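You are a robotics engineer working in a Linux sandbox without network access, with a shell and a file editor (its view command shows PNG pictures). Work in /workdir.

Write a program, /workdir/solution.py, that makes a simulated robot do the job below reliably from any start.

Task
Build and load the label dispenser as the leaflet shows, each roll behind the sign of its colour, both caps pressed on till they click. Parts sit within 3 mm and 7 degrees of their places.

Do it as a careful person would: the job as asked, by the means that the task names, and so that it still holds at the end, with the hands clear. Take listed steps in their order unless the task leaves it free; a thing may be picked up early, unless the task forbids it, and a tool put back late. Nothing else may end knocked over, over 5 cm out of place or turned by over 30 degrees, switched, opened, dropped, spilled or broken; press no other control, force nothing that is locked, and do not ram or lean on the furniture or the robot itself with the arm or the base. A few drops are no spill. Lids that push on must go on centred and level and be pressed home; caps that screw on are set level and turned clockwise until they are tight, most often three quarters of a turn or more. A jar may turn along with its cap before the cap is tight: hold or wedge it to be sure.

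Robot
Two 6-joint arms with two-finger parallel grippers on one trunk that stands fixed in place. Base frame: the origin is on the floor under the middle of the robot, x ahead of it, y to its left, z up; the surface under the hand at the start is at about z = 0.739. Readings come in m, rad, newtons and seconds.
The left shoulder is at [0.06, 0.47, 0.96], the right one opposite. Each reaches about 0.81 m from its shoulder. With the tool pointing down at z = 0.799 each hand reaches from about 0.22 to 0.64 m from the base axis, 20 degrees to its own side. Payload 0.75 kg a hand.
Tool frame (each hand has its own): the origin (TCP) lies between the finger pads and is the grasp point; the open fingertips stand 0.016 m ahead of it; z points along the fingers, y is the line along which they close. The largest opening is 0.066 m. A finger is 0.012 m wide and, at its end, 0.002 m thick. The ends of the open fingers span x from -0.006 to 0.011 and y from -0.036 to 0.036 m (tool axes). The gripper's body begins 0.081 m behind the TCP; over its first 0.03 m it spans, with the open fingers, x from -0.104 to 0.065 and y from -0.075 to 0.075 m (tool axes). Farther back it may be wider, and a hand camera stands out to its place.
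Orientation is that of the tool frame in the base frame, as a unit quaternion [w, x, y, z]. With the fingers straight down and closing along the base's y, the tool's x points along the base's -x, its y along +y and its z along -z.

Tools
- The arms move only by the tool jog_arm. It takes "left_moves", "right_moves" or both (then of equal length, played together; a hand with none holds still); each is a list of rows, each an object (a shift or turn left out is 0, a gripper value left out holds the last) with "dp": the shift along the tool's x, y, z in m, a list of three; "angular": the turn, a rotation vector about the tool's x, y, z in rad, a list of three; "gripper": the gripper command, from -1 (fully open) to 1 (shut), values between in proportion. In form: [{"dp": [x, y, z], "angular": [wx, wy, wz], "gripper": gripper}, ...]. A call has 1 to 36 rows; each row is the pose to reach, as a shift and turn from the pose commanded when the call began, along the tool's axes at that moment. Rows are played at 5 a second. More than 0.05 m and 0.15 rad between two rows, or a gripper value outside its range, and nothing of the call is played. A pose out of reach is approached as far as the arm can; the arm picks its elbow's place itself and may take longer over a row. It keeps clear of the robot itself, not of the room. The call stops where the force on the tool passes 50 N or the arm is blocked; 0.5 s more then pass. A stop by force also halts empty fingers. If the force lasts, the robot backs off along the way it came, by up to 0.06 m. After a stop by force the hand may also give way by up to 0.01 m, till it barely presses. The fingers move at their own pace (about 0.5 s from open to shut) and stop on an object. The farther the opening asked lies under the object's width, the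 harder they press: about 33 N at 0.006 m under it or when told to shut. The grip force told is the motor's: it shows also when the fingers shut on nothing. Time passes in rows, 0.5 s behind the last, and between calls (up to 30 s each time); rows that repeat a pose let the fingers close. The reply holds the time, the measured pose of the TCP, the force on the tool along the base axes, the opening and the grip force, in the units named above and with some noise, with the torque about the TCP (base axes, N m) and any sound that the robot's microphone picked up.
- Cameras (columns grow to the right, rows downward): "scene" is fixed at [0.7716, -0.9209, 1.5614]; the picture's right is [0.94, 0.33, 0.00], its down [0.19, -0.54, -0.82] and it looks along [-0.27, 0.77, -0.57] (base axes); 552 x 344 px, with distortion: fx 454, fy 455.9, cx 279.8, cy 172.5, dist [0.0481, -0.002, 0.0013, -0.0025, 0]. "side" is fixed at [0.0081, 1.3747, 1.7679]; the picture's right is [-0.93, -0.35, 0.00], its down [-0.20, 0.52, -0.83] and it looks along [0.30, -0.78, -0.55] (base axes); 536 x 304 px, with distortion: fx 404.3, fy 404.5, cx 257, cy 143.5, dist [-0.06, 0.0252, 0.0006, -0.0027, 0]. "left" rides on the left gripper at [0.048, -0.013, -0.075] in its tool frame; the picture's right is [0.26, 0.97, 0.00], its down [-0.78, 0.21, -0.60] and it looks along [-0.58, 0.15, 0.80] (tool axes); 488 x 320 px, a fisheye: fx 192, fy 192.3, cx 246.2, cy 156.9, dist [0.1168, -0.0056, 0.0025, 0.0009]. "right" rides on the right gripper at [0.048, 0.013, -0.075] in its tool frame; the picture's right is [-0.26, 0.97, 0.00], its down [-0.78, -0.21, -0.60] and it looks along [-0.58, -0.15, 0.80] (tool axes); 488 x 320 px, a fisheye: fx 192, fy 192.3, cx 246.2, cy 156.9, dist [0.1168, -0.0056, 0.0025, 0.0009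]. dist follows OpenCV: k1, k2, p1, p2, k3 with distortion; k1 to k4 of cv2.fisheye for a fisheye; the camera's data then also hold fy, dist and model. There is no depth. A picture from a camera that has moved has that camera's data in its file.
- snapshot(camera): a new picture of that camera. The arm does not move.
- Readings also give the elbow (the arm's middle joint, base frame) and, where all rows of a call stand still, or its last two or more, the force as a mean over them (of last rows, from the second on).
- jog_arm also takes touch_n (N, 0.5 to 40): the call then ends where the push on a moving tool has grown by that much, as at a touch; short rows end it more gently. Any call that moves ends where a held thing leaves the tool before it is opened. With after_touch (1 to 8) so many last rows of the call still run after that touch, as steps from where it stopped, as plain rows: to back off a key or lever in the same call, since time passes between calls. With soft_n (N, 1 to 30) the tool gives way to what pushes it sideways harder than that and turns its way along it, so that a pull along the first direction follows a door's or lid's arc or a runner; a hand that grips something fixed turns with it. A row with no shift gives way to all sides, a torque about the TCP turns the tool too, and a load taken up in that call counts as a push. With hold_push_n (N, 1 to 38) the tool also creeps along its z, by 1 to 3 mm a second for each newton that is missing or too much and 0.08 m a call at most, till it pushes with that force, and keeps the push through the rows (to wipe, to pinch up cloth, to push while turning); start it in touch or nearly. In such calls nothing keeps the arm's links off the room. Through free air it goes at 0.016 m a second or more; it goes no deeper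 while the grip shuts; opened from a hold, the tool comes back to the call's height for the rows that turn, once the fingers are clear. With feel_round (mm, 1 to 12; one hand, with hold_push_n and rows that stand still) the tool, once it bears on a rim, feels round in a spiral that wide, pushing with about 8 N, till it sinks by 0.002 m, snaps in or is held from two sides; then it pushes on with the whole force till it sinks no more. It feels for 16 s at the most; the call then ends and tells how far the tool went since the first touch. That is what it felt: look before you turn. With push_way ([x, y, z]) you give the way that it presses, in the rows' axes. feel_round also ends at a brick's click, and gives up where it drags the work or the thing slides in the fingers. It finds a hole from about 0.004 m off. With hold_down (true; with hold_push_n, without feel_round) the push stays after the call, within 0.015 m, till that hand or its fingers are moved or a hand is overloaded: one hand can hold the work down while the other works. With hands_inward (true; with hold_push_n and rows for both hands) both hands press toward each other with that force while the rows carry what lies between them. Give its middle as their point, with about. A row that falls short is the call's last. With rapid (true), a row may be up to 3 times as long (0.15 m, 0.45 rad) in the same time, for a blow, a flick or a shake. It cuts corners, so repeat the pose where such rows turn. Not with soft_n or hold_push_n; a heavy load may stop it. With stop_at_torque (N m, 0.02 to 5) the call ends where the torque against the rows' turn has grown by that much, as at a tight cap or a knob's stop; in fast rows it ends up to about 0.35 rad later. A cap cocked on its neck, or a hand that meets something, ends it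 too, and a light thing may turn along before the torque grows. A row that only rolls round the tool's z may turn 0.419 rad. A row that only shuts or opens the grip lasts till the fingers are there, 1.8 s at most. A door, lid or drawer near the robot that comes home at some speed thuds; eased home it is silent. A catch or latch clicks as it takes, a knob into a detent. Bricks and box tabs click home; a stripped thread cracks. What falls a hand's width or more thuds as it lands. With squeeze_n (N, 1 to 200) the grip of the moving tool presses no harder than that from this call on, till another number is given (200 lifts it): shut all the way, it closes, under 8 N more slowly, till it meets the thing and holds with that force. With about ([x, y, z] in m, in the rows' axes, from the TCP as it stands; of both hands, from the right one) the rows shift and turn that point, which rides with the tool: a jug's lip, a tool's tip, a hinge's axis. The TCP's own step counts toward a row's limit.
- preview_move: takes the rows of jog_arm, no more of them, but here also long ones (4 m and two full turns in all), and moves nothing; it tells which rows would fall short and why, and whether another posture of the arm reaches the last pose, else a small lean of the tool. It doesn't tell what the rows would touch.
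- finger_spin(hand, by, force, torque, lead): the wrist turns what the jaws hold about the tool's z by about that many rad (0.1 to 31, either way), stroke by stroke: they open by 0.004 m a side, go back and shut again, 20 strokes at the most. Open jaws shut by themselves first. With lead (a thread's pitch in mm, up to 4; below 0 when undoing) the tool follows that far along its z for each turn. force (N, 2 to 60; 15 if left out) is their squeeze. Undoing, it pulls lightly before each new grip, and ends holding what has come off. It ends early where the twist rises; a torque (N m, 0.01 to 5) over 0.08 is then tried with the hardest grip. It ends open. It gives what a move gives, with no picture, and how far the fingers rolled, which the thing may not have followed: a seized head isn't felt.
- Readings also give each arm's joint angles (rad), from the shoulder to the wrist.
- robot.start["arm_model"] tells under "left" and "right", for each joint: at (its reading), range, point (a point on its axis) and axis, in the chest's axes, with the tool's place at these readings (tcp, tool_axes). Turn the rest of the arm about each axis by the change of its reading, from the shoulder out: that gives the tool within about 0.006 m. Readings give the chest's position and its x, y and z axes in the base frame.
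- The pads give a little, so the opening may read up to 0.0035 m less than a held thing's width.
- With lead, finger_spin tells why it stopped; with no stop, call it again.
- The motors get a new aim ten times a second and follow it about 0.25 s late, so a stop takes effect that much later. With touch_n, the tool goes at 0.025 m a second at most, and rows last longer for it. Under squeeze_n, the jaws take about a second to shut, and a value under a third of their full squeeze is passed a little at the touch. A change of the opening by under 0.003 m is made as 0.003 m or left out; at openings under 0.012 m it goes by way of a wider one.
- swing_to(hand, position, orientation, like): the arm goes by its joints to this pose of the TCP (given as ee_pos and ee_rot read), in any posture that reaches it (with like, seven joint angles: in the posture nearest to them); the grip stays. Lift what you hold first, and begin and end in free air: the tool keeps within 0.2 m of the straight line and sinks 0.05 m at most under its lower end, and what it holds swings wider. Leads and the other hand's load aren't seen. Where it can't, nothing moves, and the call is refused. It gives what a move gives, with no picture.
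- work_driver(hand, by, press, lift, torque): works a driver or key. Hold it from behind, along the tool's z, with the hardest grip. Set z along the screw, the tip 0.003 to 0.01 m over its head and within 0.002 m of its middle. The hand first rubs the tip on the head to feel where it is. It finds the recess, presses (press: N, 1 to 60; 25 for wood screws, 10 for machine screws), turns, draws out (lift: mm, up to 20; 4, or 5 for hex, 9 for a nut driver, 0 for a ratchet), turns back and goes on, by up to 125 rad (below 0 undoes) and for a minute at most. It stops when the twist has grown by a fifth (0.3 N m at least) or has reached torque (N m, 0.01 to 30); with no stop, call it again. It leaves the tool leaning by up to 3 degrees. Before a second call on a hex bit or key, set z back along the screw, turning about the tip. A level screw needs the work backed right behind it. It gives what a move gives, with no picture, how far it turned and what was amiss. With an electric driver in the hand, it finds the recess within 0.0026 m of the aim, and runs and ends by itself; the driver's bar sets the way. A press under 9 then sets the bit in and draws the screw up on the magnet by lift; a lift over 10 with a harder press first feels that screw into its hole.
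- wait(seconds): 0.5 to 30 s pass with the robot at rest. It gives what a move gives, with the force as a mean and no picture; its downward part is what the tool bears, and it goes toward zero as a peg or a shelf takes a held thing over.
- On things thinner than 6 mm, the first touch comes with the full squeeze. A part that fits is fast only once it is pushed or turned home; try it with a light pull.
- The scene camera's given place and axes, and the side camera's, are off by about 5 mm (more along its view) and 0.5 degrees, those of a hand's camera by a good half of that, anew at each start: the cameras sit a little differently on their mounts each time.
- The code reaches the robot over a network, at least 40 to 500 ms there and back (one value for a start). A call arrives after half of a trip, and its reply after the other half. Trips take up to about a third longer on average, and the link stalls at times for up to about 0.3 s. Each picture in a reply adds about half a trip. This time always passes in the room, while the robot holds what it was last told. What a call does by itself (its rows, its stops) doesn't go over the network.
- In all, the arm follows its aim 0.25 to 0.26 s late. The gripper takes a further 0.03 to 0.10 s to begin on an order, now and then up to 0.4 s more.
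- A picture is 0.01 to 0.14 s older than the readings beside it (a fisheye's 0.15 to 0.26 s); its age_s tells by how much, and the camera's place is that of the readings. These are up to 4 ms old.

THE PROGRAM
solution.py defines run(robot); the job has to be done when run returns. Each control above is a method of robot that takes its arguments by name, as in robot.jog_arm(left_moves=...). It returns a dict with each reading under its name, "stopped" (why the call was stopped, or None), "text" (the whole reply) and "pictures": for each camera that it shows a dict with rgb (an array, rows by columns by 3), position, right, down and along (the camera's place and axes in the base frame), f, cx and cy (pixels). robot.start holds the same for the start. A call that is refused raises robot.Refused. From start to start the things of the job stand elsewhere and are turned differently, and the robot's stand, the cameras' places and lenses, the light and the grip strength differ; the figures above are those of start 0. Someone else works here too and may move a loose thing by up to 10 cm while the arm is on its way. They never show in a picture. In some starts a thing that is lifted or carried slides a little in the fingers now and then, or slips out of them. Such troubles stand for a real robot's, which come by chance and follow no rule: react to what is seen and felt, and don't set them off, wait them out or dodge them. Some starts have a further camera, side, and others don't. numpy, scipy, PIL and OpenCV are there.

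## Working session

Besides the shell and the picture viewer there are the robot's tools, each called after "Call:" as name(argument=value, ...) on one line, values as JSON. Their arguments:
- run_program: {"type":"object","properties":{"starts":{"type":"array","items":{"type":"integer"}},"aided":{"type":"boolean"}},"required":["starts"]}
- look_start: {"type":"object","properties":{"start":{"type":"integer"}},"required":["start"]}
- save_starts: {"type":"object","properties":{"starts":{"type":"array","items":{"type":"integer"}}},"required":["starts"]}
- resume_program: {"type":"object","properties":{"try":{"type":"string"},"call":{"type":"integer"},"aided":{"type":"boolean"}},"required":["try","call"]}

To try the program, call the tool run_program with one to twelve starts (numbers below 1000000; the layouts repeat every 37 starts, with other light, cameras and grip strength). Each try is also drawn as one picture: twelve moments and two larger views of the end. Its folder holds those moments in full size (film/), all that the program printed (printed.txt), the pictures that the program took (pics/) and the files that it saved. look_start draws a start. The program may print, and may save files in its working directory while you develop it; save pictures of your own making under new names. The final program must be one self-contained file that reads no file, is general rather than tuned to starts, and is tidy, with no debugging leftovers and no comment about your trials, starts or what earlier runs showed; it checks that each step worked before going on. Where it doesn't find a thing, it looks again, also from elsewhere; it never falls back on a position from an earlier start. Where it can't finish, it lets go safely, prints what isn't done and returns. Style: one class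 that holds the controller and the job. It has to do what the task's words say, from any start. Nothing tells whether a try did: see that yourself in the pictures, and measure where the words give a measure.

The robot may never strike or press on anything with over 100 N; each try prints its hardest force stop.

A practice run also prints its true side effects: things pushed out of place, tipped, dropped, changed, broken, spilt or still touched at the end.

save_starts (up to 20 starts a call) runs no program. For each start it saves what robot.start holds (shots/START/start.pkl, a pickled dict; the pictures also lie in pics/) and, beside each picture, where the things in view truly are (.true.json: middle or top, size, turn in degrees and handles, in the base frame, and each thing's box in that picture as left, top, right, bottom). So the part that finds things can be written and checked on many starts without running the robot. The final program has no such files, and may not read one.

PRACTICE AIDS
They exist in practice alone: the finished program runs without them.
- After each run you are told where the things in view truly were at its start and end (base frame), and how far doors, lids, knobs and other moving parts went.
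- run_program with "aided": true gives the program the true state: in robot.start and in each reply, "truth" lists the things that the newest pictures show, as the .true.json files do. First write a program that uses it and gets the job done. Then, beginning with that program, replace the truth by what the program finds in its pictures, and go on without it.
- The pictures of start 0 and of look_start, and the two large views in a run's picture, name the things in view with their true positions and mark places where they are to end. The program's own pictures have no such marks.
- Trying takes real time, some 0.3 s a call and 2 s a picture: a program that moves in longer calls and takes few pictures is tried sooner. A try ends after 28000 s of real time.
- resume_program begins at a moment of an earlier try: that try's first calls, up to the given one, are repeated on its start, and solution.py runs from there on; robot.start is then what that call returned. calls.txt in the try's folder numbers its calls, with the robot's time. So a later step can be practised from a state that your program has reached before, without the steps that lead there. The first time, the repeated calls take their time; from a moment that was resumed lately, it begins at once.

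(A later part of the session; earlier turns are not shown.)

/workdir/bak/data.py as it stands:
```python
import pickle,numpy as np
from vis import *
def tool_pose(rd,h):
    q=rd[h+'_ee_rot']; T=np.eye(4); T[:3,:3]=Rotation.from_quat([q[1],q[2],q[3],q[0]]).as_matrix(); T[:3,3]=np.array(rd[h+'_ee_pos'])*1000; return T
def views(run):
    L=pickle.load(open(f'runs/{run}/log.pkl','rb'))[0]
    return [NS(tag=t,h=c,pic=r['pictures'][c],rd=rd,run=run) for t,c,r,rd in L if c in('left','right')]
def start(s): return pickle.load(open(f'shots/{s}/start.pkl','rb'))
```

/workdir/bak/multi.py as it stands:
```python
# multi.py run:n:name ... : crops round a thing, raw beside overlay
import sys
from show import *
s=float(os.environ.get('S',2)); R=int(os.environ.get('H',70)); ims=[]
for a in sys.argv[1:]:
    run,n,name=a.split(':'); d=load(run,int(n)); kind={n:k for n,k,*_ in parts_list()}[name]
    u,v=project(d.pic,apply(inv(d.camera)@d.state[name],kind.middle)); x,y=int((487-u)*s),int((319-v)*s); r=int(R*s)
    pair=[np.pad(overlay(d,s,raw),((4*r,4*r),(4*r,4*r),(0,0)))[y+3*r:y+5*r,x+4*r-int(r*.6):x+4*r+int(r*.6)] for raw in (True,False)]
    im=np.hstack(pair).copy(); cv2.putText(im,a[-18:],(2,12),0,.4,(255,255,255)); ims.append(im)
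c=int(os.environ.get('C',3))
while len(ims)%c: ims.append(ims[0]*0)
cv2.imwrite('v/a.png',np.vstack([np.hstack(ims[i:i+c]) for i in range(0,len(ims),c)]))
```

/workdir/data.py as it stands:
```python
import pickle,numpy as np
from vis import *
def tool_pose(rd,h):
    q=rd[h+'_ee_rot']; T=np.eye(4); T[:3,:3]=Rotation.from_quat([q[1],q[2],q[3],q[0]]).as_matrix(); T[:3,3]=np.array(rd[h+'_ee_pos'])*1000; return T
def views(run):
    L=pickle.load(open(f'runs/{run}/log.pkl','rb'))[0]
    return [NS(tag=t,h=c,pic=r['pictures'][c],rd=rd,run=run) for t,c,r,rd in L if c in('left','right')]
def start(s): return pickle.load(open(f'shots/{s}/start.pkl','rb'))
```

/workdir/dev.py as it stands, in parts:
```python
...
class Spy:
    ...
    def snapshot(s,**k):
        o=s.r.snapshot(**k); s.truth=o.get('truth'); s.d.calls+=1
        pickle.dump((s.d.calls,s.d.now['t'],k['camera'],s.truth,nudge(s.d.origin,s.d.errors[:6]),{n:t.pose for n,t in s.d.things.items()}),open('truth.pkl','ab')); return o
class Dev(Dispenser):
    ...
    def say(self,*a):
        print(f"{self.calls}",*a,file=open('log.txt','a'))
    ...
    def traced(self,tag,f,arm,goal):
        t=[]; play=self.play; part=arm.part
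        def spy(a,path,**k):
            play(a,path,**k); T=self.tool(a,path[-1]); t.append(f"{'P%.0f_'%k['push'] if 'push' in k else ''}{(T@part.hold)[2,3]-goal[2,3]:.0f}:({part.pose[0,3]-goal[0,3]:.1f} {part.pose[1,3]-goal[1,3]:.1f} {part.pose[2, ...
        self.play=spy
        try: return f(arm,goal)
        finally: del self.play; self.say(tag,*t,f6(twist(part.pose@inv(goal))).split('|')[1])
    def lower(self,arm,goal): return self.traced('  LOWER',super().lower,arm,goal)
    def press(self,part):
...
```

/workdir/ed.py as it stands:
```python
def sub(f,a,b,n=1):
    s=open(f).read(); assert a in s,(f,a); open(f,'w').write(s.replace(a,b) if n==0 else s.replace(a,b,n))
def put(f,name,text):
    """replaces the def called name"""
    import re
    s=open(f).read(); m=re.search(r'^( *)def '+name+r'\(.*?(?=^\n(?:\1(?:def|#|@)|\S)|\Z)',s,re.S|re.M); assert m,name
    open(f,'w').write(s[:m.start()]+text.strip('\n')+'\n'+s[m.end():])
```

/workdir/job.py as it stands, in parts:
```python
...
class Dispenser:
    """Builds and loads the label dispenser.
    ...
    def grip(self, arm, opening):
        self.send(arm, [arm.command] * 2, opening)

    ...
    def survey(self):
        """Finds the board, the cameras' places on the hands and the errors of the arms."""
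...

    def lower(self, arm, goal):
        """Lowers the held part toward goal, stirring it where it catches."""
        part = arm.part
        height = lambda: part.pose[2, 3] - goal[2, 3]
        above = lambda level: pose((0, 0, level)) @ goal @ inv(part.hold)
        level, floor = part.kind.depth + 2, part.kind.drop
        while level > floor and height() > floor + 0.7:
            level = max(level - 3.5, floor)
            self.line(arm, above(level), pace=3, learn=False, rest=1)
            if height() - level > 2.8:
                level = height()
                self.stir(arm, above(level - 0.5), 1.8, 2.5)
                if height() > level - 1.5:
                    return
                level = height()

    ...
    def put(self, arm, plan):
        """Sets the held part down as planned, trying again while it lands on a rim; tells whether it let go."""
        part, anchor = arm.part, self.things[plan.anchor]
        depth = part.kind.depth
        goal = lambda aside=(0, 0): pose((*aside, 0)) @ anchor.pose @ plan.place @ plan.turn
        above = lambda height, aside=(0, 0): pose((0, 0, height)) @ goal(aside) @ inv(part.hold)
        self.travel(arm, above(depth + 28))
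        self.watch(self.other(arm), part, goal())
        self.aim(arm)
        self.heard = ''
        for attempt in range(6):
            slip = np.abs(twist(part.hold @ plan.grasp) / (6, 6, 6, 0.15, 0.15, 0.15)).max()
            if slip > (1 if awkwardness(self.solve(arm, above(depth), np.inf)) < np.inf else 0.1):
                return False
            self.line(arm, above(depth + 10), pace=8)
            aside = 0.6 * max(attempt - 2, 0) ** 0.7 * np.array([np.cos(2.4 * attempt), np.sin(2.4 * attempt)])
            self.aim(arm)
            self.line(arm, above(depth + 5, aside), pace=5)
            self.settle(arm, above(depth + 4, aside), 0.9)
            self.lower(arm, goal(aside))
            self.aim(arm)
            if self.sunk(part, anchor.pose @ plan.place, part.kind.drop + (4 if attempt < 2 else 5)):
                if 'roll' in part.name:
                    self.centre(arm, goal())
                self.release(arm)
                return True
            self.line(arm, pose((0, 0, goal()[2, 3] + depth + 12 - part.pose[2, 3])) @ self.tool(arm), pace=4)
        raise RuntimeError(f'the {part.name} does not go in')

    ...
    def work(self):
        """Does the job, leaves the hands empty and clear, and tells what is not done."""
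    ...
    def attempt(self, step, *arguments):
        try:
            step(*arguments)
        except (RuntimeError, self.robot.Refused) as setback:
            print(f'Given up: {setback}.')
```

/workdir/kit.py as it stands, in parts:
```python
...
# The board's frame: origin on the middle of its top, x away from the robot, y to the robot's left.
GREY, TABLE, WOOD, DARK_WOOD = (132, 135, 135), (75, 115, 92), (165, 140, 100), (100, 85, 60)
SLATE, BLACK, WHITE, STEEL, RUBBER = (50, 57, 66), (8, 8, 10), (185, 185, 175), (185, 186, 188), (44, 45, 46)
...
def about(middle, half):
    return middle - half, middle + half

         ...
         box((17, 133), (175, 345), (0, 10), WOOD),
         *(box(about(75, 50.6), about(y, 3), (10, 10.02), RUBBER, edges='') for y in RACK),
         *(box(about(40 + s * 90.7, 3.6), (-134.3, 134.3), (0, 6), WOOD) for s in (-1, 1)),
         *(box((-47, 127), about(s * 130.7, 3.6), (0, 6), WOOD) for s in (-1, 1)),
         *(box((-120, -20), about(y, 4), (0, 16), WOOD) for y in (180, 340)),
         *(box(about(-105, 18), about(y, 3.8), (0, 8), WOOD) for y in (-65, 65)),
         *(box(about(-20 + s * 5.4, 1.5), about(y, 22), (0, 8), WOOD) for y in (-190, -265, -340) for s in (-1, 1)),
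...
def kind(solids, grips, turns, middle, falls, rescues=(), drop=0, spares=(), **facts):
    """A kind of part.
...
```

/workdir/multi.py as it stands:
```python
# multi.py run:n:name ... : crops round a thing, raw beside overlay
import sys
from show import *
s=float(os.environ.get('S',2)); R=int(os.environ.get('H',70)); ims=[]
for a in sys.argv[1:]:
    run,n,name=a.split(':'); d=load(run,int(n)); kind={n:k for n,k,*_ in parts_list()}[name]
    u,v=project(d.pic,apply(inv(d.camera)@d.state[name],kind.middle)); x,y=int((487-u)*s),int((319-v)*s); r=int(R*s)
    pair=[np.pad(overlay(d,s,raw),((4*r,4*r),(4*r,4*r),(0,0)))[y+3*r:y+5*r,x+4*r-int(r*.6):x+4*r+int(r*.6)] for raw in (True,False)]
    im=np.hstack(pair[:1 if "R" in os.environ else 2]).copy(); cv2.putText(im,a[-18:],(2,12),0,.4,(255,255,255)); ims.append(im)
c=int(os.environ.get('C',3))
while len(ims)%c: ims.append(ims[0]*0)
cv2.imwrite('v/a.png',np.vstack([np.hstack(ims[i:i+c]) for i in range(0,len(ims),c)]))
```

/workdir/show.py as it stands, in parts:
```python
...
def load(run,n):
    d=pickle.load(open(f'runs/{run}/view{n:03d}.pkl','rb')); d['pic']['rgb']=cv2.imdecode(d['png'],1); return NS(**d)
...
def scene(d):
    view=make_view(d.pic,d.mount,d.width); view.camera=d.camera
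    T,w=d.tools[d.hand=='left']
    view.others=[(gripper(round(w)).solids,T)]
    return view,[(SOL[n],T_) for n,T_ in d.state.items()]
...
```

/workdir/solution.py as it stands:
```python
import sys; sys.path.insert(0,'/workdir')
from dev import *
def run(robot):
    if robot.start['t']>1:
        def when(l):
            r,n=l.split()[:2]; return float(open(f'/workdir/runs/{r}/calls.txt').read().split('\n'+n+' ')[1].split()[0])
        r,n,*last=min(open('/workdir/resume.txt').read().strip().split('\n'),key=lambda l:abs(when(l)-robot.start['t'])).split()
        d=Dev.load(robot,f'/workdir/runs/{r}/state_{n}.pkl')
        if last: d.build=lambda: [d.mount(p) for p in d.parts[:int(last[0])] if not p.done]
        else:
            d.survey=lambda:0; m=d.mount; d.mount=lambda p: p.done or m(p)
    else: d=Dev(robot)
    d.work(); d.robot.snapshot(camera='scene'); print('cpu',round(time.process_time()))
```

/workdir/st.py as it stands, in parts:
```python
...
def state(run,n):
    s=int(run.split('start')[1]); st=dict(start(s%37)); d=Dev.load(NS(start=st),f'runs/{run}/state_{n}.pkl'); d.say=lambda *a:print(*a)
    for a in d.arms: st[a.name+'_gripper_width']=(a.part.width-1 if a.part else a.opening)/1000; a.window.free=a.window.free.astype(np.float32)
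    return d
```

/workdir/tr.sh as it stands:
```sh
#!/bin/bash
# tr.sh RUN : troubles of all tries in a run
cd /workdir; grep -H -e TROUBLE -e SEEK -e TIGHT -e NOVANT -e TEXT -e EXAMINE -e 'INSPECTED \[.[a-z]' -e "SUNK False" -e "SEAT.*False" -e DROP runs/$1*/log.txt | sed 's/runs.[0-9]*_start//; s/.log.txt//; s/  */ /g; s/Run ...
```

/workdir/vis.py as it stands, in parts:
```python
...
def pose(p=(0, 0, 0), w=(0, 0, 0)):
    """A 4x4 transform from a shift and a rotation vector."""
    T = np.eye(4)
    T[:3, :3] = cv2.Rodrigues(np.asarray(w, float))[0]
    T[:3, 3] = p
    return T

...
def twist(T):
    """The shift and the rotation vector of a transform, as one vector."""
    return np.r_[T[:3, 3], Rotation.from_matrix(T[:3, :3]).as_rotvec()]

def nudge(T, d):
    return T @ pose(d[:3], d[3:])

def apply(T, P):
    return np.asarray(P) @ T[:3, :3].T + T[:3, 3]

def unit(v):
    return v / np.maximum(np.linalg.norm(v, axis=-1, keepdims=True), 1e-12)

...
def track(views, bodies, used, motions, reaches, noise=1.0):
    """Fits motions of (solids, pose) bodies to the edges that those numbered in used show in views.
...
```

View /workdir/v/b.png

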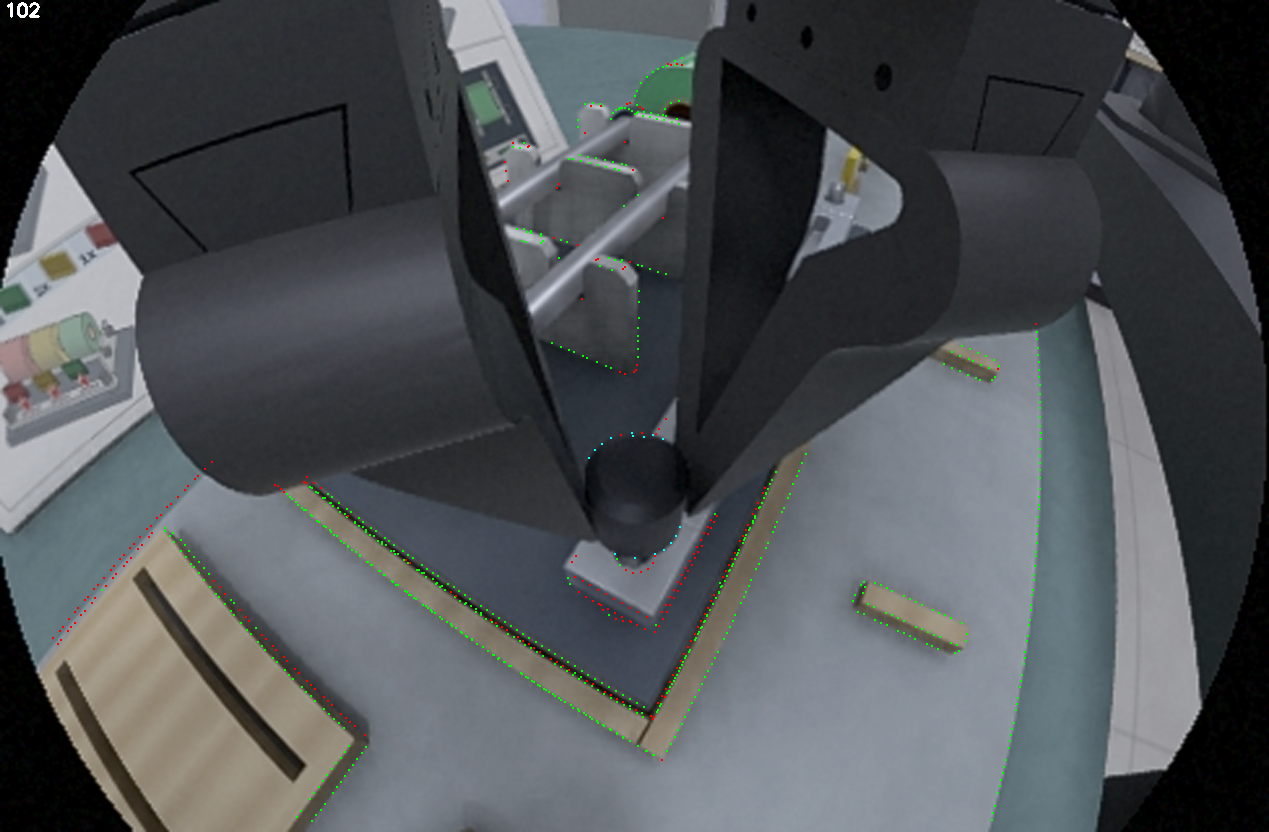

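```bash
cd /workdir && cat > t_base.py <<'E'
# bench of the base's update: the fixed point of repeated looks on stored views (the base truly stays at its nominal place)
import sys,glob,os
from show import *
from multiprocessing import Pool
np.set_printoptions(suppress=True,precision=2,linewidth=200)
B0=list(BOARD)
VAR={'old':B0}
for nm,z,c in (('d20',5.9,(20,20,20)),('d45',5.9,(45,45,45)),('f25',.02,(25,25,25))): VAR[nm]=B0+[box((-47,127),(-127,127),(0,z),c,edges='')]
def one(f):
    run,n=f.split('/')[1],int(f[-7:-4]); d=load(run,n); view,bodies=scene(d); names=list(d.state)
    base=d.state['base']; N=pose((40,0,0))
    if unit((inv(view.camera)@base)[:3,3])[2]<.6: return None
    done=[k for k,m in enumerate(names) if m=='base' or (m not in('board',d.held) and abs(d.state[m][1,3])<105 and d.state[m][0,3]>-40)]
    used=[k for k,m in enumerate(names) if m!=d.held and m.split()[-1] not in('roller','cap','roll') and not('sign' in m and k in done)]
    room=[k for k,m in enumerate(names) if m!=d.held]; out=[]
    for v in VAR.values():
        b=[(s,N@inv(base)@T if k in done else T) for k,(s,T) in enumerate(bodies)]; b[0]=(v,b[0][1]); view.camera=d.camera
        for it in range(3):
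            tool=view.camera@inv(d.mount)
            fit=track([view],b,used,[(room,tool,np.diag([.9]*3+[.007]*3)),(done,b[1][1],np.diag([0.4,0.4,0.03,1e-4,1e-4,0.003]))],(3,2,2))
            M=nudge(b[1][1],fit.twists[1]*.7)@inv(b[1][1]); b=[(s,M@T if k in done else T) for k,(s,T) in enumerate(b)]
        out.append(twist(inv(N)@b[1][1])[[0,1,5]]*(1,1,100))
    return f,np.array(out)
if __name__=='__main__':
    fs=sorted(glob.glob('runs/026*/view*.pkl'))[::int(sys.argv[1])]+['runs/026_start65/view102.pkl','runs/026_start65/view100.pkl']
    R=[r for r in Pool(2).map(one,fs) if r]; A=np.array([r[1] for r in R]); e=np.linalg.norm(A,axis=2)
    print(len(R),list(VAR)); print('mean',A.mean(0).tolist().__repr__()[:0],A.mean(0).ravel()); print('rms',np.sqrt((e**2).mean(0)),'>1',(e>1).sum(0),'>1.5',(e>1.5).sum(0)); print(e[-2:])
    for k in np.argsort(-e[:,1:].min(1))[:8]: print(R[k][0],A[k].ravel())
E
time OMP_NUM_THREADS=1 python3 t_base.py 5
```

```text
379 ['old', 'd20', 'd45', 'f25']
mean  [0.03 0.08 0.03 0.03 0.08 0.03 0.04 0.07 0.03 0.02 0.08 0.03]
rms [0.51 0.4  0.4  0.41] >1 [21  8  8  8] >1.5 [10  0  0  0]
[[1.54 0.07 0.07 0.26]
 [1.37 0.6  0.34 0.13]]
runs/026_start65/view168.pkl [ 1.4  -0.23 -0.07  1.44 -0.22 -0.07  1.44 -0.22 -0.07  1.4  -0.23 -0.07]
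runs/026_start71/view142.pkl [1.26 0.31 0.19 1.26 0.37 0.07 1.31 0.35 0.1  1.26 0.31 0.19]
runs/026_start54/view112.pkl [-1.27  0.07  0.06 -1.26  0.06  0.06 -1.27  0.06  0.06 -1.27  0.07  0.06]
runs/026_start68/view141.pkl [1.24 0.16 0.12 1.19 0.33 0.08 1.24 0.31 0.13 1.24 0.17 0.12]
runs/026_start63/view157.pkl [ 1.2  -0.11 -0.14  1.25 -0.09 -0.12  1.25 -0.09 -0.12  1.2  -0.11 -0.14]
runs/026_start62/view140.pkl [1.14 0.26 0.17 1.21 0.23 0.14 1.21 0.23 0.14 1.14 0.26 0.17]
runs/026_start41/view170.pkl [ 1.3   0.36  0.19  0.99  0.5  -0.02  1.24  0.46  0.09  1.3   0.37  0.19]
runs/026_start65/view153.pkl [1.02 0.13 0.31 1.06 0.16 0.29 1.07 0.16 0.29 1.02 0.13 0.31]
real	2m12.301s
user	4m14.410s
sys	0m0.785s
```

```bash
cd /workdir && python3 - <<'E'
from ed import *
sub('kit.py','''         *(box((-47, 127), about(s * 130.7, 3.6), (0, 6), WOOD) for s in (-1, 1)),
''','''         *(box((-47, 127), about(s * 130.7, 3.6), (0, 6), WOOD) for s in (-1, 1)),
         box((-47, 127), (-127, 127), (0, 5.9), SHADOW, edges=''),
''')
sub('kit.py','''GREY, TABLE, WOOD, DARK_WOOD = (132, 135, 135), (75, 115, 92), (165, 140, 100), (100, 85, 60)''','''GREY, TABLE, WOOD, DARK_WOOD, SHADOW = (132, 135, 135), (75, 115, 92), (165, 140, 100), (100, 85, 60), (45, 45, 45)''')
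sub('kit.py',"(10, 10.02), RUBBER","(10, 10.02), SHADOW")
sub('job.py','''    def lower(self, arm, goal):
        """Lowers the held part toward goal, stirring it where it catches."""''','''    def lower(self, arm, goal, radius):
        """Lowers the held part toward goal, stirring it by radius where it catches."""''')
sub('job.py','above(level - 0.5), 1.8, 2.5)','above(level - 0.5), radius, 2.5)')
sub('job.py','self.lower(arm, goal(aside))','self.lower(arm, goal(aside), min(1.8 + 0.6 * attempt, 3.5))')
sub('dev.py',"def lower(self,arm,goal): return self.traced('  LOWER',super().lower,arm,goal)","def lower(self,arm,goal,r): return self.traced('  LOWER',lambda a,g:Dispenser.lower(self,a,g,r),arm,goal)")
E
cat > signdrop.py <<'E'
import sys; sys.path.insert(0,'/workdir')
from dev import *
class Dropper(Dev):
    """bar, caps and signs only; each is let go on purpose in its first lift"""
    def line(self,arm,T,**how):
        part=arm.part
        if part and not hasattr(part,'tried') and abs(T[2,3]-self.tool(arm)[2,3]-55)<.01:
            part.tried=True
            h=self.rng.uniform(20,70); super().line(arm,pose((0,0,h))@self.tool(arm),pace=6)
            super().line(arm,pose((*self.rng.normal(0,6,2),0))@self.tool(arm),pace=6)
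            arm.part=None; self.grip(arm,min(part.width+3,66)); super().line(arm,pose((0,0,h))@T,pace=10); self.say('DROP',part.name,round(h),apply(part.pose,part.kind.middle))
            arm.part=part; return self.grip(arm,0)
        super().line(arm,T,**how)
    def build(self):
        self.survey()
        for p in self.parts:
            if p.name.endswith(('bar','sign')): self.attempt(self.mount,p)
def run(robot):
    d=Dropper(robot); d.rng=np.random.default_rng(int(robot.start['left_ee_pos'][0]*1e4)); d.work(); d.robot.snapshot(camera='scene')
E
cp signdrop.py solution.py
```

```text
(no output)
```

Call:
run_program(starts=[1,3,6,8,10], aided=true)

```text
start 1: the program ran to its end; ended at 447 s after 210 calls; force stops 0; side effects: none; picture: runs/027_start1/film.png
truly, at the start (base frame, m): divider plate middle [0.486, 0.271, 0.774], turned -95.0 degrees; divider plate middle [0.482, 0.226, 0.774], turned -95.0 degrees; divider plate middle [0.478, 0.181, 0.774], turned -95.0 degrees; divider plate middle [0.474, 0.136, 0.774], turned -95.0 degrees; roller middle [0.308, 0.218, 0.763], turned -95.0 degrees; roller middle [0.364, 0.213, 0.763], turned -95.0 degrees; sticker roll middle [0.445, -0.321, 0.781], turned -95.0 degrees; lane sign middle [0.333, -0.386, 0.764], turned -95.0 degrees; sticker roll middle [0.437, -0.405, 0.781], turned -95.0 degrees; lane sign middle [0.346, -0.237, 0.764], turned -95.0 degrees; sticker roll middle [0.452, -0.236, 0.781], turned -95.0 degrees; lane sign middle [0.34, -0.311, 0.764], turned -95.0 degrees; guide bar middle [0.278, -0.04, 0.761], turned -95.0 degrees; push cap middle [0.266, -0.24, 0.756], turned -95.0 degrees; push cap middle [0.26, -0.31, 0.756], turned -95.0 degrees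; dispenser kit board middle [0.383, -0.049, 0.749], turned -95.0 degrees
truly, at the end (base frame, m): divider plate middle [0.486, 0.271, 0.774], turned -95.0 degrees; divider plate middle [0.482, 0.226, 0.774], turned -95.0 degrees; divider plate middle [0.478, 0.181, 0.774], turned -95.0 degrees; divider plate middle [0.474, 0.136, 0.774], turned -95.0 degrees; roller middle [0.308, 0.218, 0.763], turned -95.0 degrees; roller middle [0.364, 0.213, 0.763], turned -95.0 degrees; sticker roll middle [0.445, -0.321, 0.782], turned -95.0 degrees; lane sign middle [0.349, -0.385, 0.755], turned -95.0 degrees; sticker roll middle [0.437, -0.405, 0.782], turned -95.0 degrees; lane sign middle [0.359, -0.046, 0.795], turned -95.0 degrees; sticker roll middle [0.452, -0.236, 0.782], turned -95.0 degrees; lane sign middle [0.355, -0.106, 0.795], turned -95.0 degrees; guide bar middle [0.359, -0.046, 0.781], turned -95.0 degrees; push cap middle [0.266, -0.24, 0.756], turned -95.0 degrees; push cap middle [0.26, -0.31, 0.756], turned -95.0 degrees; red t-shirt middle [0.697, 0.434, 0.771], its own corners (two of the hem, then the upper outer ends) [[0.631, 0.446, 0.74], [0.691, 0.434, 0.74], [0.724, 0.341, 0.742], [0.646, 0.5, 0.74]], the middle of its top edge [0.797, 0.401, 0.74], 19% lying open
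Given up: no hand can bring the red sign to its place.
Not done: divider 1, divider 2, divider 3, divider 4, far roller, near roller, left cap, right cap, yellow roll, red roll, green roll, red sign.

start 3: the program ran to its end; ended at 474 s after 201 calls; force stops 0; side effects: none; picture: runs/027_start3/film.png
truly, at the start (base frame, m): divider plate middle [0.493, 0.258, 0.783], turned -94.0 degrees; divider plate middle [0.49, 0.214, 0.783], turned -94.0 degrees; divider plate middle [0.486, 0.169, 0.783], turned -94.0 degrees; divider plate middle [0.483, 0.124, 0.783], turned -94.0 degrees; roller middle [0.315, 0.204, 0.772], turned -94.0 degrees; roller middle [0.371, 0.2, 0.772], turned -94.0 degrees; sticker roll middle [0.46, -0.333, 0.791], turned -94.0 degrees; lane sign middle [0.35, -0.401, 0.773], turned -94.0 degrees; sticker roll middle [0.454, -0.418, 0.791], turned -94.0 degrees; lane sign middle [0.361, -0.251, 0.773], turned -94.0 degrees; sticker roll middle [0.466, -0.248, 0.791], turned -94.0 degrees; lane sign middle [0.356, -0.326, 0.773], turned -94.0 degrees; guide bar middle [0.29, -0.055, 0.77], turned -94.0 degrees; push cap middle [0.28, -0.255, 0.765], turned -94.0 degrees; push cap middle [0.275, -0.325, 0.765], turned -94.0 degrees; dispenser base middle [0.434, -0.066, 0.78], turned -94.0 degrees
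truly, at the end (base frame, m): divider plate middle [0.493, 0.258, 0.783], turned -94.0 degrees; divider plate middle [0.49, 0.214, 0.783], turned -94.0 degrees; divider plate middle [0.486, 0.169, 0.783], turned -94.0 degrees; divider plate middle [0.483, 0.124, 0.783], turned -94.0 degrees; roller middle [0.315, 0.204, 0.772], turned -94.0 degrees; roller middle [0.371, 0.2, 0.772], turned -94.0 degrees; sticker roll middle [0.46, -0.333, 0.791], turned -94.0 degrees; lane sign middle [0.374, -0.002, 0.804], turned -94.0 degrees; sticker roll middle [0.454, -0.418, 0.791], turned -94.0 degrees; lane sign middle [0.371, -0.062, 0.804], turned -93.0 degrees; sticker roll middle [0.466, -0.248, 0.791], turned -94.0 degrees; lane sign middle [0.338, -0.327, 0.764], turned -94.0 degrees; guide bar middle [0.371, -0.062, 0.79], turned -94.0 degrees; push cap middle [0.28, -0.255, 0.765], turned -94.0 degrees; push cap middle [0.275, -0.325, 0.765], turned -94.0 degrees
Given up: no hand can bring the green sign to its place.
Not done: divider 1, divider 2, divider 3, divider 4, far roller, near roller, left cap, right cap, yellow roll, red roll, green roll, green sign.

start 6: the program ran to its end; ended at 714 s after 228 calls; force stops 0; side effects: none; picture: runs/027_start6/film.png
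truly, at the start (base frame, m): divider plate middle [0.609, 0.342, 0.789], turned -90.0 degrees; divider plate middle [0.608, 0.297, 0.789], turned -90.0 degrees; divider plate middle [0.608, 0.252, 0.789], turned -90.0 degrees; divider plate middle [0.608, 0.207, 0.789], turned -90.0 degrees; roller middle [0.435, 0.275, 0.778], turned -90.0 degrees; roller middle [0.491, 0.275, 0.778], turned -90.0 degrees; sticker roll middle [0.615, -0.251, 0.796], turned -90.0 degrees; lane sign middle [0.509, -0.325, 0.779], turned -90.0 degrees; sticker roll middle [0.614, -0.336, 0.796], turned -90.0 degrees; lane sign middle [0.51, -0.175, 0.779], turned -90.0 degrees; sticker roll middle [0.615, -0.166, 0.796], turned -90.0 degrees; lane sign middle [0.51, -0.25, 0.779], turned -90.0 degrees; guide bar middle [0.426, 0.015, 0.776], turned -90.0 degrees; push cap middle [0.43, -0.185, 0.771], turned -90.0 degrees; push cap middle [0.43, -0.255, 0.771], turned -90.0 degrees; dispenser kit board middle [0.531, 0.015, 0.764], turned -90.0 degrees
truly, at the end (base frame, m): divider plate middle [0.609, 0.342, 0.789], turned -90.0 degrees; divider plate middle [0.608, 0.297, 0.789], turned -90.0 degrees; divider plate middle [0.608, 0.252, 0.789], turned -90.0 degrees; divider plate middle [0.608, 0.207, 0.789], turned -90.0 degrees; roller middle [0.435, 0.275, 0.778], turned -90.0 degrees; roller middle [0.491, 0.275, 0.778], turned -90.0 degrees; sticker roll middle [0.615, -0.251, 0.797], turned -90.0 degrees; lane sign middle [0.481, -0.34, 0.765], turned -91.0 degrees; sticker roll middle [0.614, -0.336, 0.797], turned -90.0 degrees; lane sign middle [0.508, 0.014, 0.81], turned 89.0 degrees; sticker roll middle [0.615, -0.166, 0.797], turned -90.0 degrees; lane sign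 middle [0.507, -0.046, 0.81], turned -91.0 degrees; guide bar middle [0.508, 0.014, 0.796], turned -91.0 degrees; push cap middle [0.43, -0.185, 0.771], turned -90.0 degrees; push cap middle [0.419, -0.334, 0.771], turned -93.0 degrees
Given up: no hand can bring the red sign to its place.
Not done: divider 1, divider 2, divider 3, divider 4, far roller, near roller, left cap, right cap, yellow roll, red roll, green roll, red sign.

start 8: the program ran to its end; ended at 828 s after 368 calls; force stops 0; side effects: none; picture: runs/027_start8/film.png
truly, at the start (base frame, m): divider plate middle [0.481, 0.305, 0.773], turned -92.0 degrees; divider plate middle [0.48, 0.26, 0.773], turned -92.0 degrees; divider plate middle [0.478, 0.215, 0.773], turned -92.0 degrees; divider plate middle [0.477, 0.17, 0.773], turned -92.0 degrees; roller middle [0.306, 0.243, 0.761], turned -92.0 degrees; roller middle [0.362, 0.241, 0.761], turned -92.0 degrees; sticker roll middle [0.472, -0.287, 0.78], turned -92.0 degrees; lane sign middle [0.364, -0.359, 0.763], turned -92.0 degrees; sticker roll middle [0.469, -0.372, 0.78], turned -92.0 degrees; lane sign middle [0.369, -0.209, 0.763], turned -92.0 degrees; sticker roll middle [0.475, -0.202, 0.78], turned -92.0 degrees; lane sign middle [0.367, -0.284, 0.763], turned -92.0 degrees; guide bar middle [0.291, -0.016, 0.759], turned -92.0 degrees; push cap middle [0.289, -0.216, 0.754], turned -92.0 degrees; push cap middle [0.287, -0.286, 0.754], turned -92.0 degrees; dispenser kit board middle [0.396, -0.02, 0.747], turned -92.0 degrees
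truly, at the end (base frame, m): divider plate middle [0.481, 0.305, 0.773], turned -92.0 degrees; divider plate middle [0.48, 0.26, 0.773], turned -92.0 degrees; divider plate middle [0.478, 0.215, 0.773], turned -92.0 degrees; divider plate middle [0.477, 0.17, 0.773], turned -92.0 degrees; roller middle [0.306, 0.244, 0.761], turned -92.0 degrees; roller middle [0.362, 0.242, 0.761], turned -92.0 degrees; sticker roll middle [0.472, -0.287, 0.78], turned -92.0 degrees; lane sign middle [0.374, 0.043, 0.794], turned -92.0 degrees; sticker roll middle [0.469, -0.372, 0.78], turned -92.0 degrees; lane sign middle [0.372, -0.017, 0.794], turned -93.0 degrees; sticker roll middle [0.475, -0.202, 0.78], turned -92.0 degrees; lane sign middle [0.379, -0.285, 0.754], turned -92.0 degrees; guide bar middle [0.372, -0.018, 0.779], turned -92.0 degrees; push cap middle [0.289, -0.216, 0.754], turned -92.0 degrees; push cap middle [0.287, -0.286, 0.754], turned -92.0 degrees
Given up: no hand can bring the green sign to its place.
Not done: divider 1, divider 2, divider 3, divider 4, far roller, near roller, left cap, right cap, yellow roll, red roll, green roll, green sign.

start 10: the program ran to its end; ended at 530 s after 215 calls; force stops 0; side effects: none; picture: runs/027_start10/film.png
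truly, at the start (base frame, m): divider plate middle [0.547, 0.328, 0.787], turned -97.0 degrees; divider plate middle [0.542, 0.284, 0.787], turned -97.0 degrees; divider plate middle [0.537, 0.239, 0.787], turned -97.0 degrees; divider plate middle [0.532, 0.194, 0.787], turned -97.0 degrees; roller middle [0.368, 0.281, 0.775], turned -97.0 degrees; roller middle [0.423, 0.275, 0.775], turned -97.0 degrees; sticker roll middle [0.489, -0.261, 0.794], turned -97.0 degrees; lane sign middle [0.376, -0.324, 0.777], turned -97.0 degrees; sticker roll middle [0.479, -0.346, 0.794], turned -97.0 degrees; lane sign middle [0.393, -0.175, 0.777], turned -97.0 degrees; sticker roll middle [0.499, -0.177, 0.794], turned -97.0 degrees; lane sign middle [0.385, -0.249, 0.777], turned -97.0 degrees; guide bar middle [0.331, 0.024, 0.773], turned -97.0 degrees; push cap middle [0.313, -0.176, 0.768], turned -97.0 degrees; push cap middle [0.305, -0.245, 0.768], turned -97.0 degrees; dispenser kit board middle [0.435, 0.012, 0.761], turned -97.0 degrees
truly, at the end (base frame, m): divider plate middle [0.547, 0.328, 0.787], turned -97.0 degrees; divider plate middle [0.542, 0.284, 0.787], turned -97.0 degrees; divider plate middle [0.537, 0.239, 0.787], turned -97.0 degrees; divider plate middle [0.532, 0.194, 0.787], turned -97.0 degrees; roller middle [0.368, 0.281, 0.775], turned -97.0 degrees; roller middle [0.423, 0.275, 0.775], turned -97.0 degrees; sticker roll middle [0.489, -0.261, 0.794], turned -97.0 degrees; lane sign middle [0.418, 0.074, 0.808], turned -97.0 degrees; sticker roll middle [0.479, -0.346, 0.794], turned -97.0 degrees; lane sign middle [0.41, 0.014, 0.808], turned -97.0 degrees; sticker roll middle [0.499, -0.177, 0.794], turned -97.0 degrees;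 lane sign middle [0.404, -0.045, 0.808], turned 83.0 degrees; guide bar middle [0.411, 0.014, 0.793], turned -97.0 degrees; push cap middle [0.313, -0.176, 0.768], turned -97.0 degrees; push cap middle [0.305, -0.245, 0.768], turned -97.0 degrees
Not done: divider 1, divider 2, divider 3, divider 4, far roller, near roller, left cap, right cap, yellow roll, red roll, green roll.
```

```bash
cd /workdir && ./tr.sh 027 | grep -v "slipped out"; grep -h -e "plan.*sign" runs/027_start{6,8,10}/log.txt | cut -c1-120
```

```text
1:32 DROP guide bar 45 [-110.2 5.4 56.3]
1:39 SEEK guide bar loose True [9, 10] [11.8, 11.4, 9.8] mid [-109.7 6.4 13.4] -4 2 -1]
1:90 DROP red sign 38 [ -23.9 -335.5 54.7]
1:96 SEEK red sign loose True [24, 25] [4.5, 4.3, 4.3] mid [ -5.2 -337.3 8.1] 9 1845 -56]
1:96 TROUBLE ('no hand can bring the red sign to its place') 
1:100 SEEK red sign loose True [26, 27] [7.4, 7.2, 7.1] mid [ -5. -337.3 8. ] 2 1840 -35]
1:100 TROUBLE ('no hand can bring the red sign to its place') 
1:104 SEEK red sign loose True [28, 29] [4.9, 4.9, 4.6] mid [ -4.9 -337.8 8.3] 0 1859 -13]
1:104 TROUBLE ('no hand can bring the red sign to its place') 
1:108 SEEK red sign loose True [30, 31] [4.9, 4.8, 4.6] mid [ -4.9 -337.8 8.4] 16 1849 -24]
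1:108 TROUBLE ('no hand can bring the red sign to its place') 
1:112 SEEK red sign loose True [32, 33] [4.7, 4.6, 6.9] mid [ -5.2 -337.9 8.6] -8 1858 -1]
1:112 TROUBLE ('no hand can bring the red sign to its place') 
1:124 DROP yellow sign 31 [ -31.1 -175.1 47.5]
1:130 SEEK yellow sign loose True [36, 37] [4.7, 4.3, 4.2] mid [ -31.3 -173.8 18. ] 10 -4 3]
1:169 DROP green sign 36 [ -18.8 -263.1 51.8]
1:175 SEEK green sign loose True [51, 52] [4.3, 4.1, 4.0] mid [ -13.5 -265.9 18.6] 21 420 -19]
10:28 DROP guide bar 23 [-105.6 2.5 30.2]
10:35 SEEK guide bar loose True [9, 10] [12.2, 12.1, 11.7] mid [-105.2 2.5 13.7] 1 -9 1]
10:81 DROP red sign 61 [ -17. -338.3 78.9]
10:87 SEEK red sign loose True [24, 25] [4.0, 3.8, 3.7] mid [ -19.5 -339.6 16.7] -10 14 -13]
10:128 DROP yellow sign 64 [ -25.5 -199.8 81.5]
10:135 SEEK yellow sign loose True [39, 40] [7.1, 6.9, 6.5] mid [ -25.6 -198.7 24.8] -4 -25 -27]
10:176 DROP green sign 29 [ -27.5 -262.6 44.9]
10:183 SEEK green sign loose True [54, 55] [4.6, 4.4, 4.4] mid [ -49.1 -262.5 3.7] 3 1582 -9]
3:29 DROP guide bar 68 [-111.9 0.8 78.1]
3:36 SEEK guide bar loose True [9, 10] [12.6, 11.8, 10.7] mid [-111.1 0.2 13.4] -1 -15 2]
3:82 DROP red sign 48 [ -31.1 -333.9 66.7]
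3:88 SEEK red sign loose True [24, 25] [2.7, 2.5, 2.4] mid [ -31.2 -333.4 17.2] -5 -6 17]
3:127 DROP yellow sign 42 [ -21.8 -184.8 57.9]
3:133 SEEK yellow sign loose True [39, 40] [2.0, 1.8, 1.8] mid [ -19.7 -188.4 18.7] 33 7 -35]
3:145 SEEK yellow sign held False [44, 45] [2.6, 2.4, 2.6] mid [-27. -0.4 86.5] 1 -26 1]
3:170 DROP green sign 48 [ -17.2 -262.6 65.4]
3:176 SEEK green sign loose True [54, 55] [4.7, 4.7, 5.3] mid [ -37.7 -267.6 8.3] -9 1303 6]
3:176 TROUBLE ('no hand can bring the green sign to its place') 
3:181 SEEK green sign loose True [56, 57] [7.8, 7.4, 7.2] mid [ -37.6 -267.2 7.6] -15 1316 3]
3:181 TROUBLE ('no hand can bring the green sign to its place') 
3:187 SEEK green sign loose True [58, 59] [7.6, 7.3, 7.2] mid [ -37.7 -267.1 7.3] -15 1304 12]
3:187 TROUBLE ('no hand can bring the green sign to its place') 
3:193 SEEK green sign loose True [60, 61] [7.6, 7.3, 7.2] mid [ -37.7 -267.3 8. ] -12 1300 11]
3:193 TROUBLE ('no hand can bring the green sign to its place') 
3:199 SEEK green sign loose True [62, 63] [8.1, 7.6, 10.5] mid [ -38.3 -267.1 6.9] 3 1249 3]
3:199 TROUBLE ('no hand can bring the green sign to its place') 
6:28 DROP guide bar 46 [-109.9 4.5 48. ]
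6:38 SEEK guide bar loose True [9, 10] [14.4, 14.4, 14.3] mid [-110. 3.8 14.1] 0 -7 -1]
6:88 DROP red sign 69 [ -26.1 -355.2 82.8]
6:96 SEEK red sign loose True [24, 25] [1.9, 1.6, 1.3] mid [ -48.9 -354.6 3.2] -18 1593 -8]
6:96 TROUBLE ('no hand can bring the red sign to its place') 
6:103 SEEK red sign loose True [26, 27] [2.6, 2.5, 2.4] mid [ -48.6 -354.7 3.4] 2 1573 -8]
6:103 TROUBLE ('no hand can bring the red sign to its place') 
6:111 SEEK red sign loose True [28, 29] [2.1, 2.0, 2.0] mid [ -48.6 -354.7 3.6] -1 1575 -13]
6:111 TROUBLE ('no hand can bring the red sign to its place') 
6:117 SEEK red sign loose True [30, 31] [2.3, 2.2, 2.1] mid [ -48.6 -354.6 3.4] -1 1584 -7]
6:117 TROUBLE ('no hand can bring the red sign to its place') 
6:124 SEEK red sign loose True [32, 33] [2.4, 2.3, 2.1] mid [ -48.7 -354.6 3.4] -4 1591 -4]
6:124 TROUBLE ('no hand can bring the red sign to its place') 
6:134 DROP yellow sign 62 [ -26.6 -197.6 77. ]
6:143 SEEK yellow sign loose True [36, 37] [5.1, 5.0, 7.4] mid [ -55.2 -198.1 3.4] -15 1584 -5]
6:185 DROP green sign 30 [ -13.1 -268.9 46.1]
6:193 SEEK green sign loose True [51, 52] [5.0, 4.9, 4.6] mid [ 7. -269. 3.2] 13 1576 -23]
8:28 DROP guide bar 25 [-110.8 -12.7 30.8]
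8:34 SEEK guide bar loose True [9, 10] [17.0, 17.0, 16.5] mid [-110.7 -12.9 14.1] 2 14 1]
8:78 DROP red sign 22 [ -19.2 -331.6 40.2]
8:84 SEEK red sign loose True [24, 25] [3.1, 2.9, 2.8] mid [ -16.5 -339.6 24.6] 12 -239 -145]
8:94 TROUBLE ('the fingers missed the red sign') 
8:100 SEEK red sign loose True [28, 29] [3.3, 3.1, 2.7] mid [ -20. -337.2 20.7] 252 14 -45]
8:145 DROP yellow sign 28 [ -17.3 -185.2 46.1]
8:152 SEEK yellow sign loose False [43, 44] [0.0, 0.0, 0.0] mid [ -20.2 -190.3 17. ] -4 2 6]
8:156 SEEK yellow sign loose True [43, 44, 45] [0.3, 0.0, 0.0] mid [ -24.5 -190.6 17. ] -30 -330 -13]
8:181 SUNK False [0.3 -0.2 6.4 | -0 -3 10]
8:195 SUNK False [-1.2 -0.0 5.2 | -1 -8 34]
8:209 SUNK False [-0.8 -0.6 5.2 | 1 -9 34]
8:220 SUNK False [-0.6 -0.9 5.1 | -2 -4 32]
8:231 SUNK False [-1.0 0.2 5.8 | -3 -6 16]
8:242 SUNK False [-1.1 -0.8 5.7 | -3 -4 15]
8:243 TROUBLE ('the yellow sign does not go in') 
8:243 EXAMINE
8:248 SEEK yellow sign held False [75, 76] [8.4, 8.4, 8.4] mid [-80.1 -40.6 142.7] -5 -12 15]
8:263 SUNK False [-0.7 0.7 6.5 | 6 -8 5]
8:274 SUNK False [-0.9 -0.7 6.0 | -5 -3 15]
8:278 SEEK yellow sign held False [87, 88] [11.2, 10.9, 11.2] mid [-23.6 -0.7 66.6] -1 4 -4]
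8:285 SUNK False [-1.1 -1.1 5.4 | -9 -5 26]
8:299 SUNK False [-0.9 -1.4 5.6 | -6 -6 26]
8:312 SUNK False [-1.2 -1.2 5.0 | 1 -11 27]
8:342 DROP green sign 45 [ -23.2 -269.1 62.2]
8:349 SEEK green sign loose True [107, 108] [5.7, 6.6, 6.2] mid [ -8.3 -266.3 9.4] 4 1909 -11]
8:349 TROUBLE ('no hand can bring the green sign to its place') 
8:353 SEEK green sign loose True [109, 110] [6.3, 6.0, 7.3] mid [ -8. -266. 8.9] 2 1908 -7]
8:353 TROUBLE ('no hand can bring the green sign to its place') 
8:357 SEEK green sign loose True [111, 112] [6.4, 6.3, 6.3] mid [ -8.2 -266.3 9.5] 6 1912 -7]
8:357 TROUBLE ('no hand can bring the green sign to its place') 
8:361 SEEK green sign loose True [113, 114] [6.6, 6.4, 6.3] mid [ -8.1 -266.1 9. ] 4 1902 -3]
8:361 TROUBLE ('no hand can bring the green sign to its place') 
8:365 SEEK green sign loose True [115, 116] [6.5, 6.4, 6.4] mid [ -8.1 -266.1 9. ] 15 1911 -5]
8:365 TROUBLE ('no hand can bring the green sign to its place') 
74 plan red sign 0.5s cost 8.6 right at [  0. -13.  29.] dir [-0.  36.6] cam 88 HANDOVER [ 0. 13. 29.]
96 plan red sign 2.4s cost inf
103 plan red sign 2.7s cost inf
111 plan red sign 2.7s cost inf
117 plan red sign 2.4s cost inf
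124 plan red sign 2.4s cost inf
124 plan yellow sign 0.0s cost 3.0 right at [ 0.  0. 25.] dir [-0.  32.7] cam 89
143 plan yellow sign 0.6s cost 10.3 right at [-8.  0. 27.] dir [39.8 -0.3] cam 87
153 plan yellow sign 0.0s cost 3.2 right at [-7.7  0.  27.2] dir [39.9  0.3] cam 87
173 plan green sign 0.0s cost 1.0 right at [ 0.  0. 26.] dir [19.5  0. ] cam 87
193 plan green sign 0.6s cost 21.2 right at [-8.  0. 19.] dir [-15.1   0. ] cam 85
202 plan green sign 0.2s cost 17.2 right at [-8.9  0.  18.6] dir [-15.1   0.4] cam 85
65 plan red sign 0.0s cost 0.6 right at [ 0.  0. 25.] dir [-0.   9.9] cam 82
84 plan red sign 0.0s cost 2.5 right at [ 0.  0. 26.] dir [31.4 -3.1] cam 89
100 plan red sign 0.0s cost 0.9 right at [ 0.  0. 25.] dir [-0.  23.6] cam 88
108 plan red sign 0.0s cost 0.9 right at [ 0.3 -1.2 23.8] dir [-9.  22.4] cam 87
130 plan yellow sign 0.0s cost 0.0 right at [ 0.  0. 26.] dir [-0.  0.] cam 75
156 plan yellow sign 0.1s cost 0.3 right at [ 0.  0. 26.] dir [13.7 -1.8] cam 84
167 plan yellow sign 0.0s cost 0.0 right at [ 1.8  0.1 26.6] dir [18.6  6.2] cam 87
248 plan yellow sign 0.0s cost 0.2 right at [ 1.3  0.  25. ] dir [-1.7 -0.6] cam 73
331 plan green sign 0.0s cost 0.0 right at [ 0.  0. 26.] dir [-0.  0.] cam 75
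349 plan green sign 1.6s cost inf
353 plan green sign 1.6s cost inf
357 plan green sign 1.6s cost inf
361 plan green sign 1.6s cost inf
365 plan green sign 1.5s cost inf
70 plan red sign 0.0s cost 1.9 right at [ 0.  0. 25.] dir [-0.  24.1] cam 88
87 plan red sign 0.0s cost 2.0 right at [ 0.  0. 25.] dir [-0.4 23.6] cam 88
95 plan red sign 0.0s cost 1.0 right at [-0.   0.4 25.9] dir [-0.9 23.1] cam 88
115 plan yellow sign 0.1s cost 0.7 right at [ 0.  0. 25.] dir [-0.   9.9] cam 82
135 plan yellow sign 0.1s cost 0.6 right at [ 0.  0. 25.] dir [1.6 9.6] cam 82
144 plan yellow sign 0.0s cost 0.4 right at [ 0.   0.3 25.6] dir [ 0.6 10.1] cam 82
163 plan green sign 0.0s cost 0.0 right at [ 0.  0. 26.] dir [-0.  0.] cam 75
183 plan green sign 1.1s cost 10.3 right at [-8.  0. 27.] dir [23.5 -0.4] cam 49
191 plan green sign 0.0s cost 3.7 right at [-7.7 -0.  27.5] dir [22.6 -0.6] cam 50
```

```bash
cd /workdir && R=1 S=4 H=42 C=6 python3 multi.py "027_start6:38:yellow sign" "027_start6:53:green sign" "027_start1:26:red sign" "027_start3:56:green sign" "027_start8:109:green sign" "027_start6:26:red sign"
```

```text
(no output)
```

View /workdir/v/a.png

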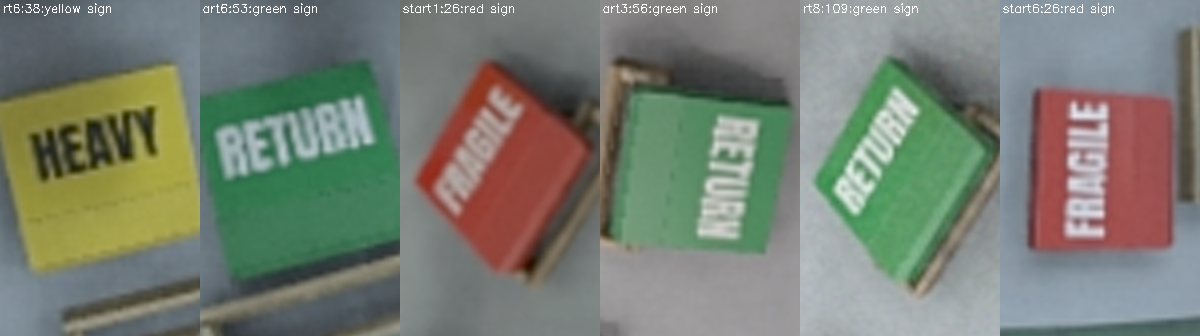

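```bash
cd /workdir && cat t_plan.py
```

```text
from job import *
from data import start
from layouts import board
import time,sys
np.set_printoptions(suppress=True,linewidth=200,precision=0)
def desc(part,where,g):
    T=where@g; p=apply(g,PINCH)
    return f"({p[0]:.0f},{p[1]:.0f}) {'xyz'[np.abs(g[:3,1]).argmax()]} dir{(T[:2,2]*57).round()} cam{T[2,:3]@(48,0,-75):.0f}"
for s in map(int,sys.argv[1:]):
    d=Dispenser(NS(start=start(s))); c,a=board(s); d.origin=pose(c*1000,(0,0,a)); print(s,c*1000,round(np.degrees(a)))
    for p in d.parts:
        t=time.time(); pl=d.plan(p,d.target(p)); o=f'  {p.name:12s} {time.time()-t:.1f}s cost {pl.cost:.1f} '
        if pl.cost<np.inf:
            o+=pl.arm.name[0]+' '+desc(p,p.pose,pl.grasp)
            if pl.taker: o+=' => '+desc(p,pl.meeting,pl.grasp)+' | '+desc(p,pl.meeting,pl.second)
        print(o); p.pose=d.target(p)
```

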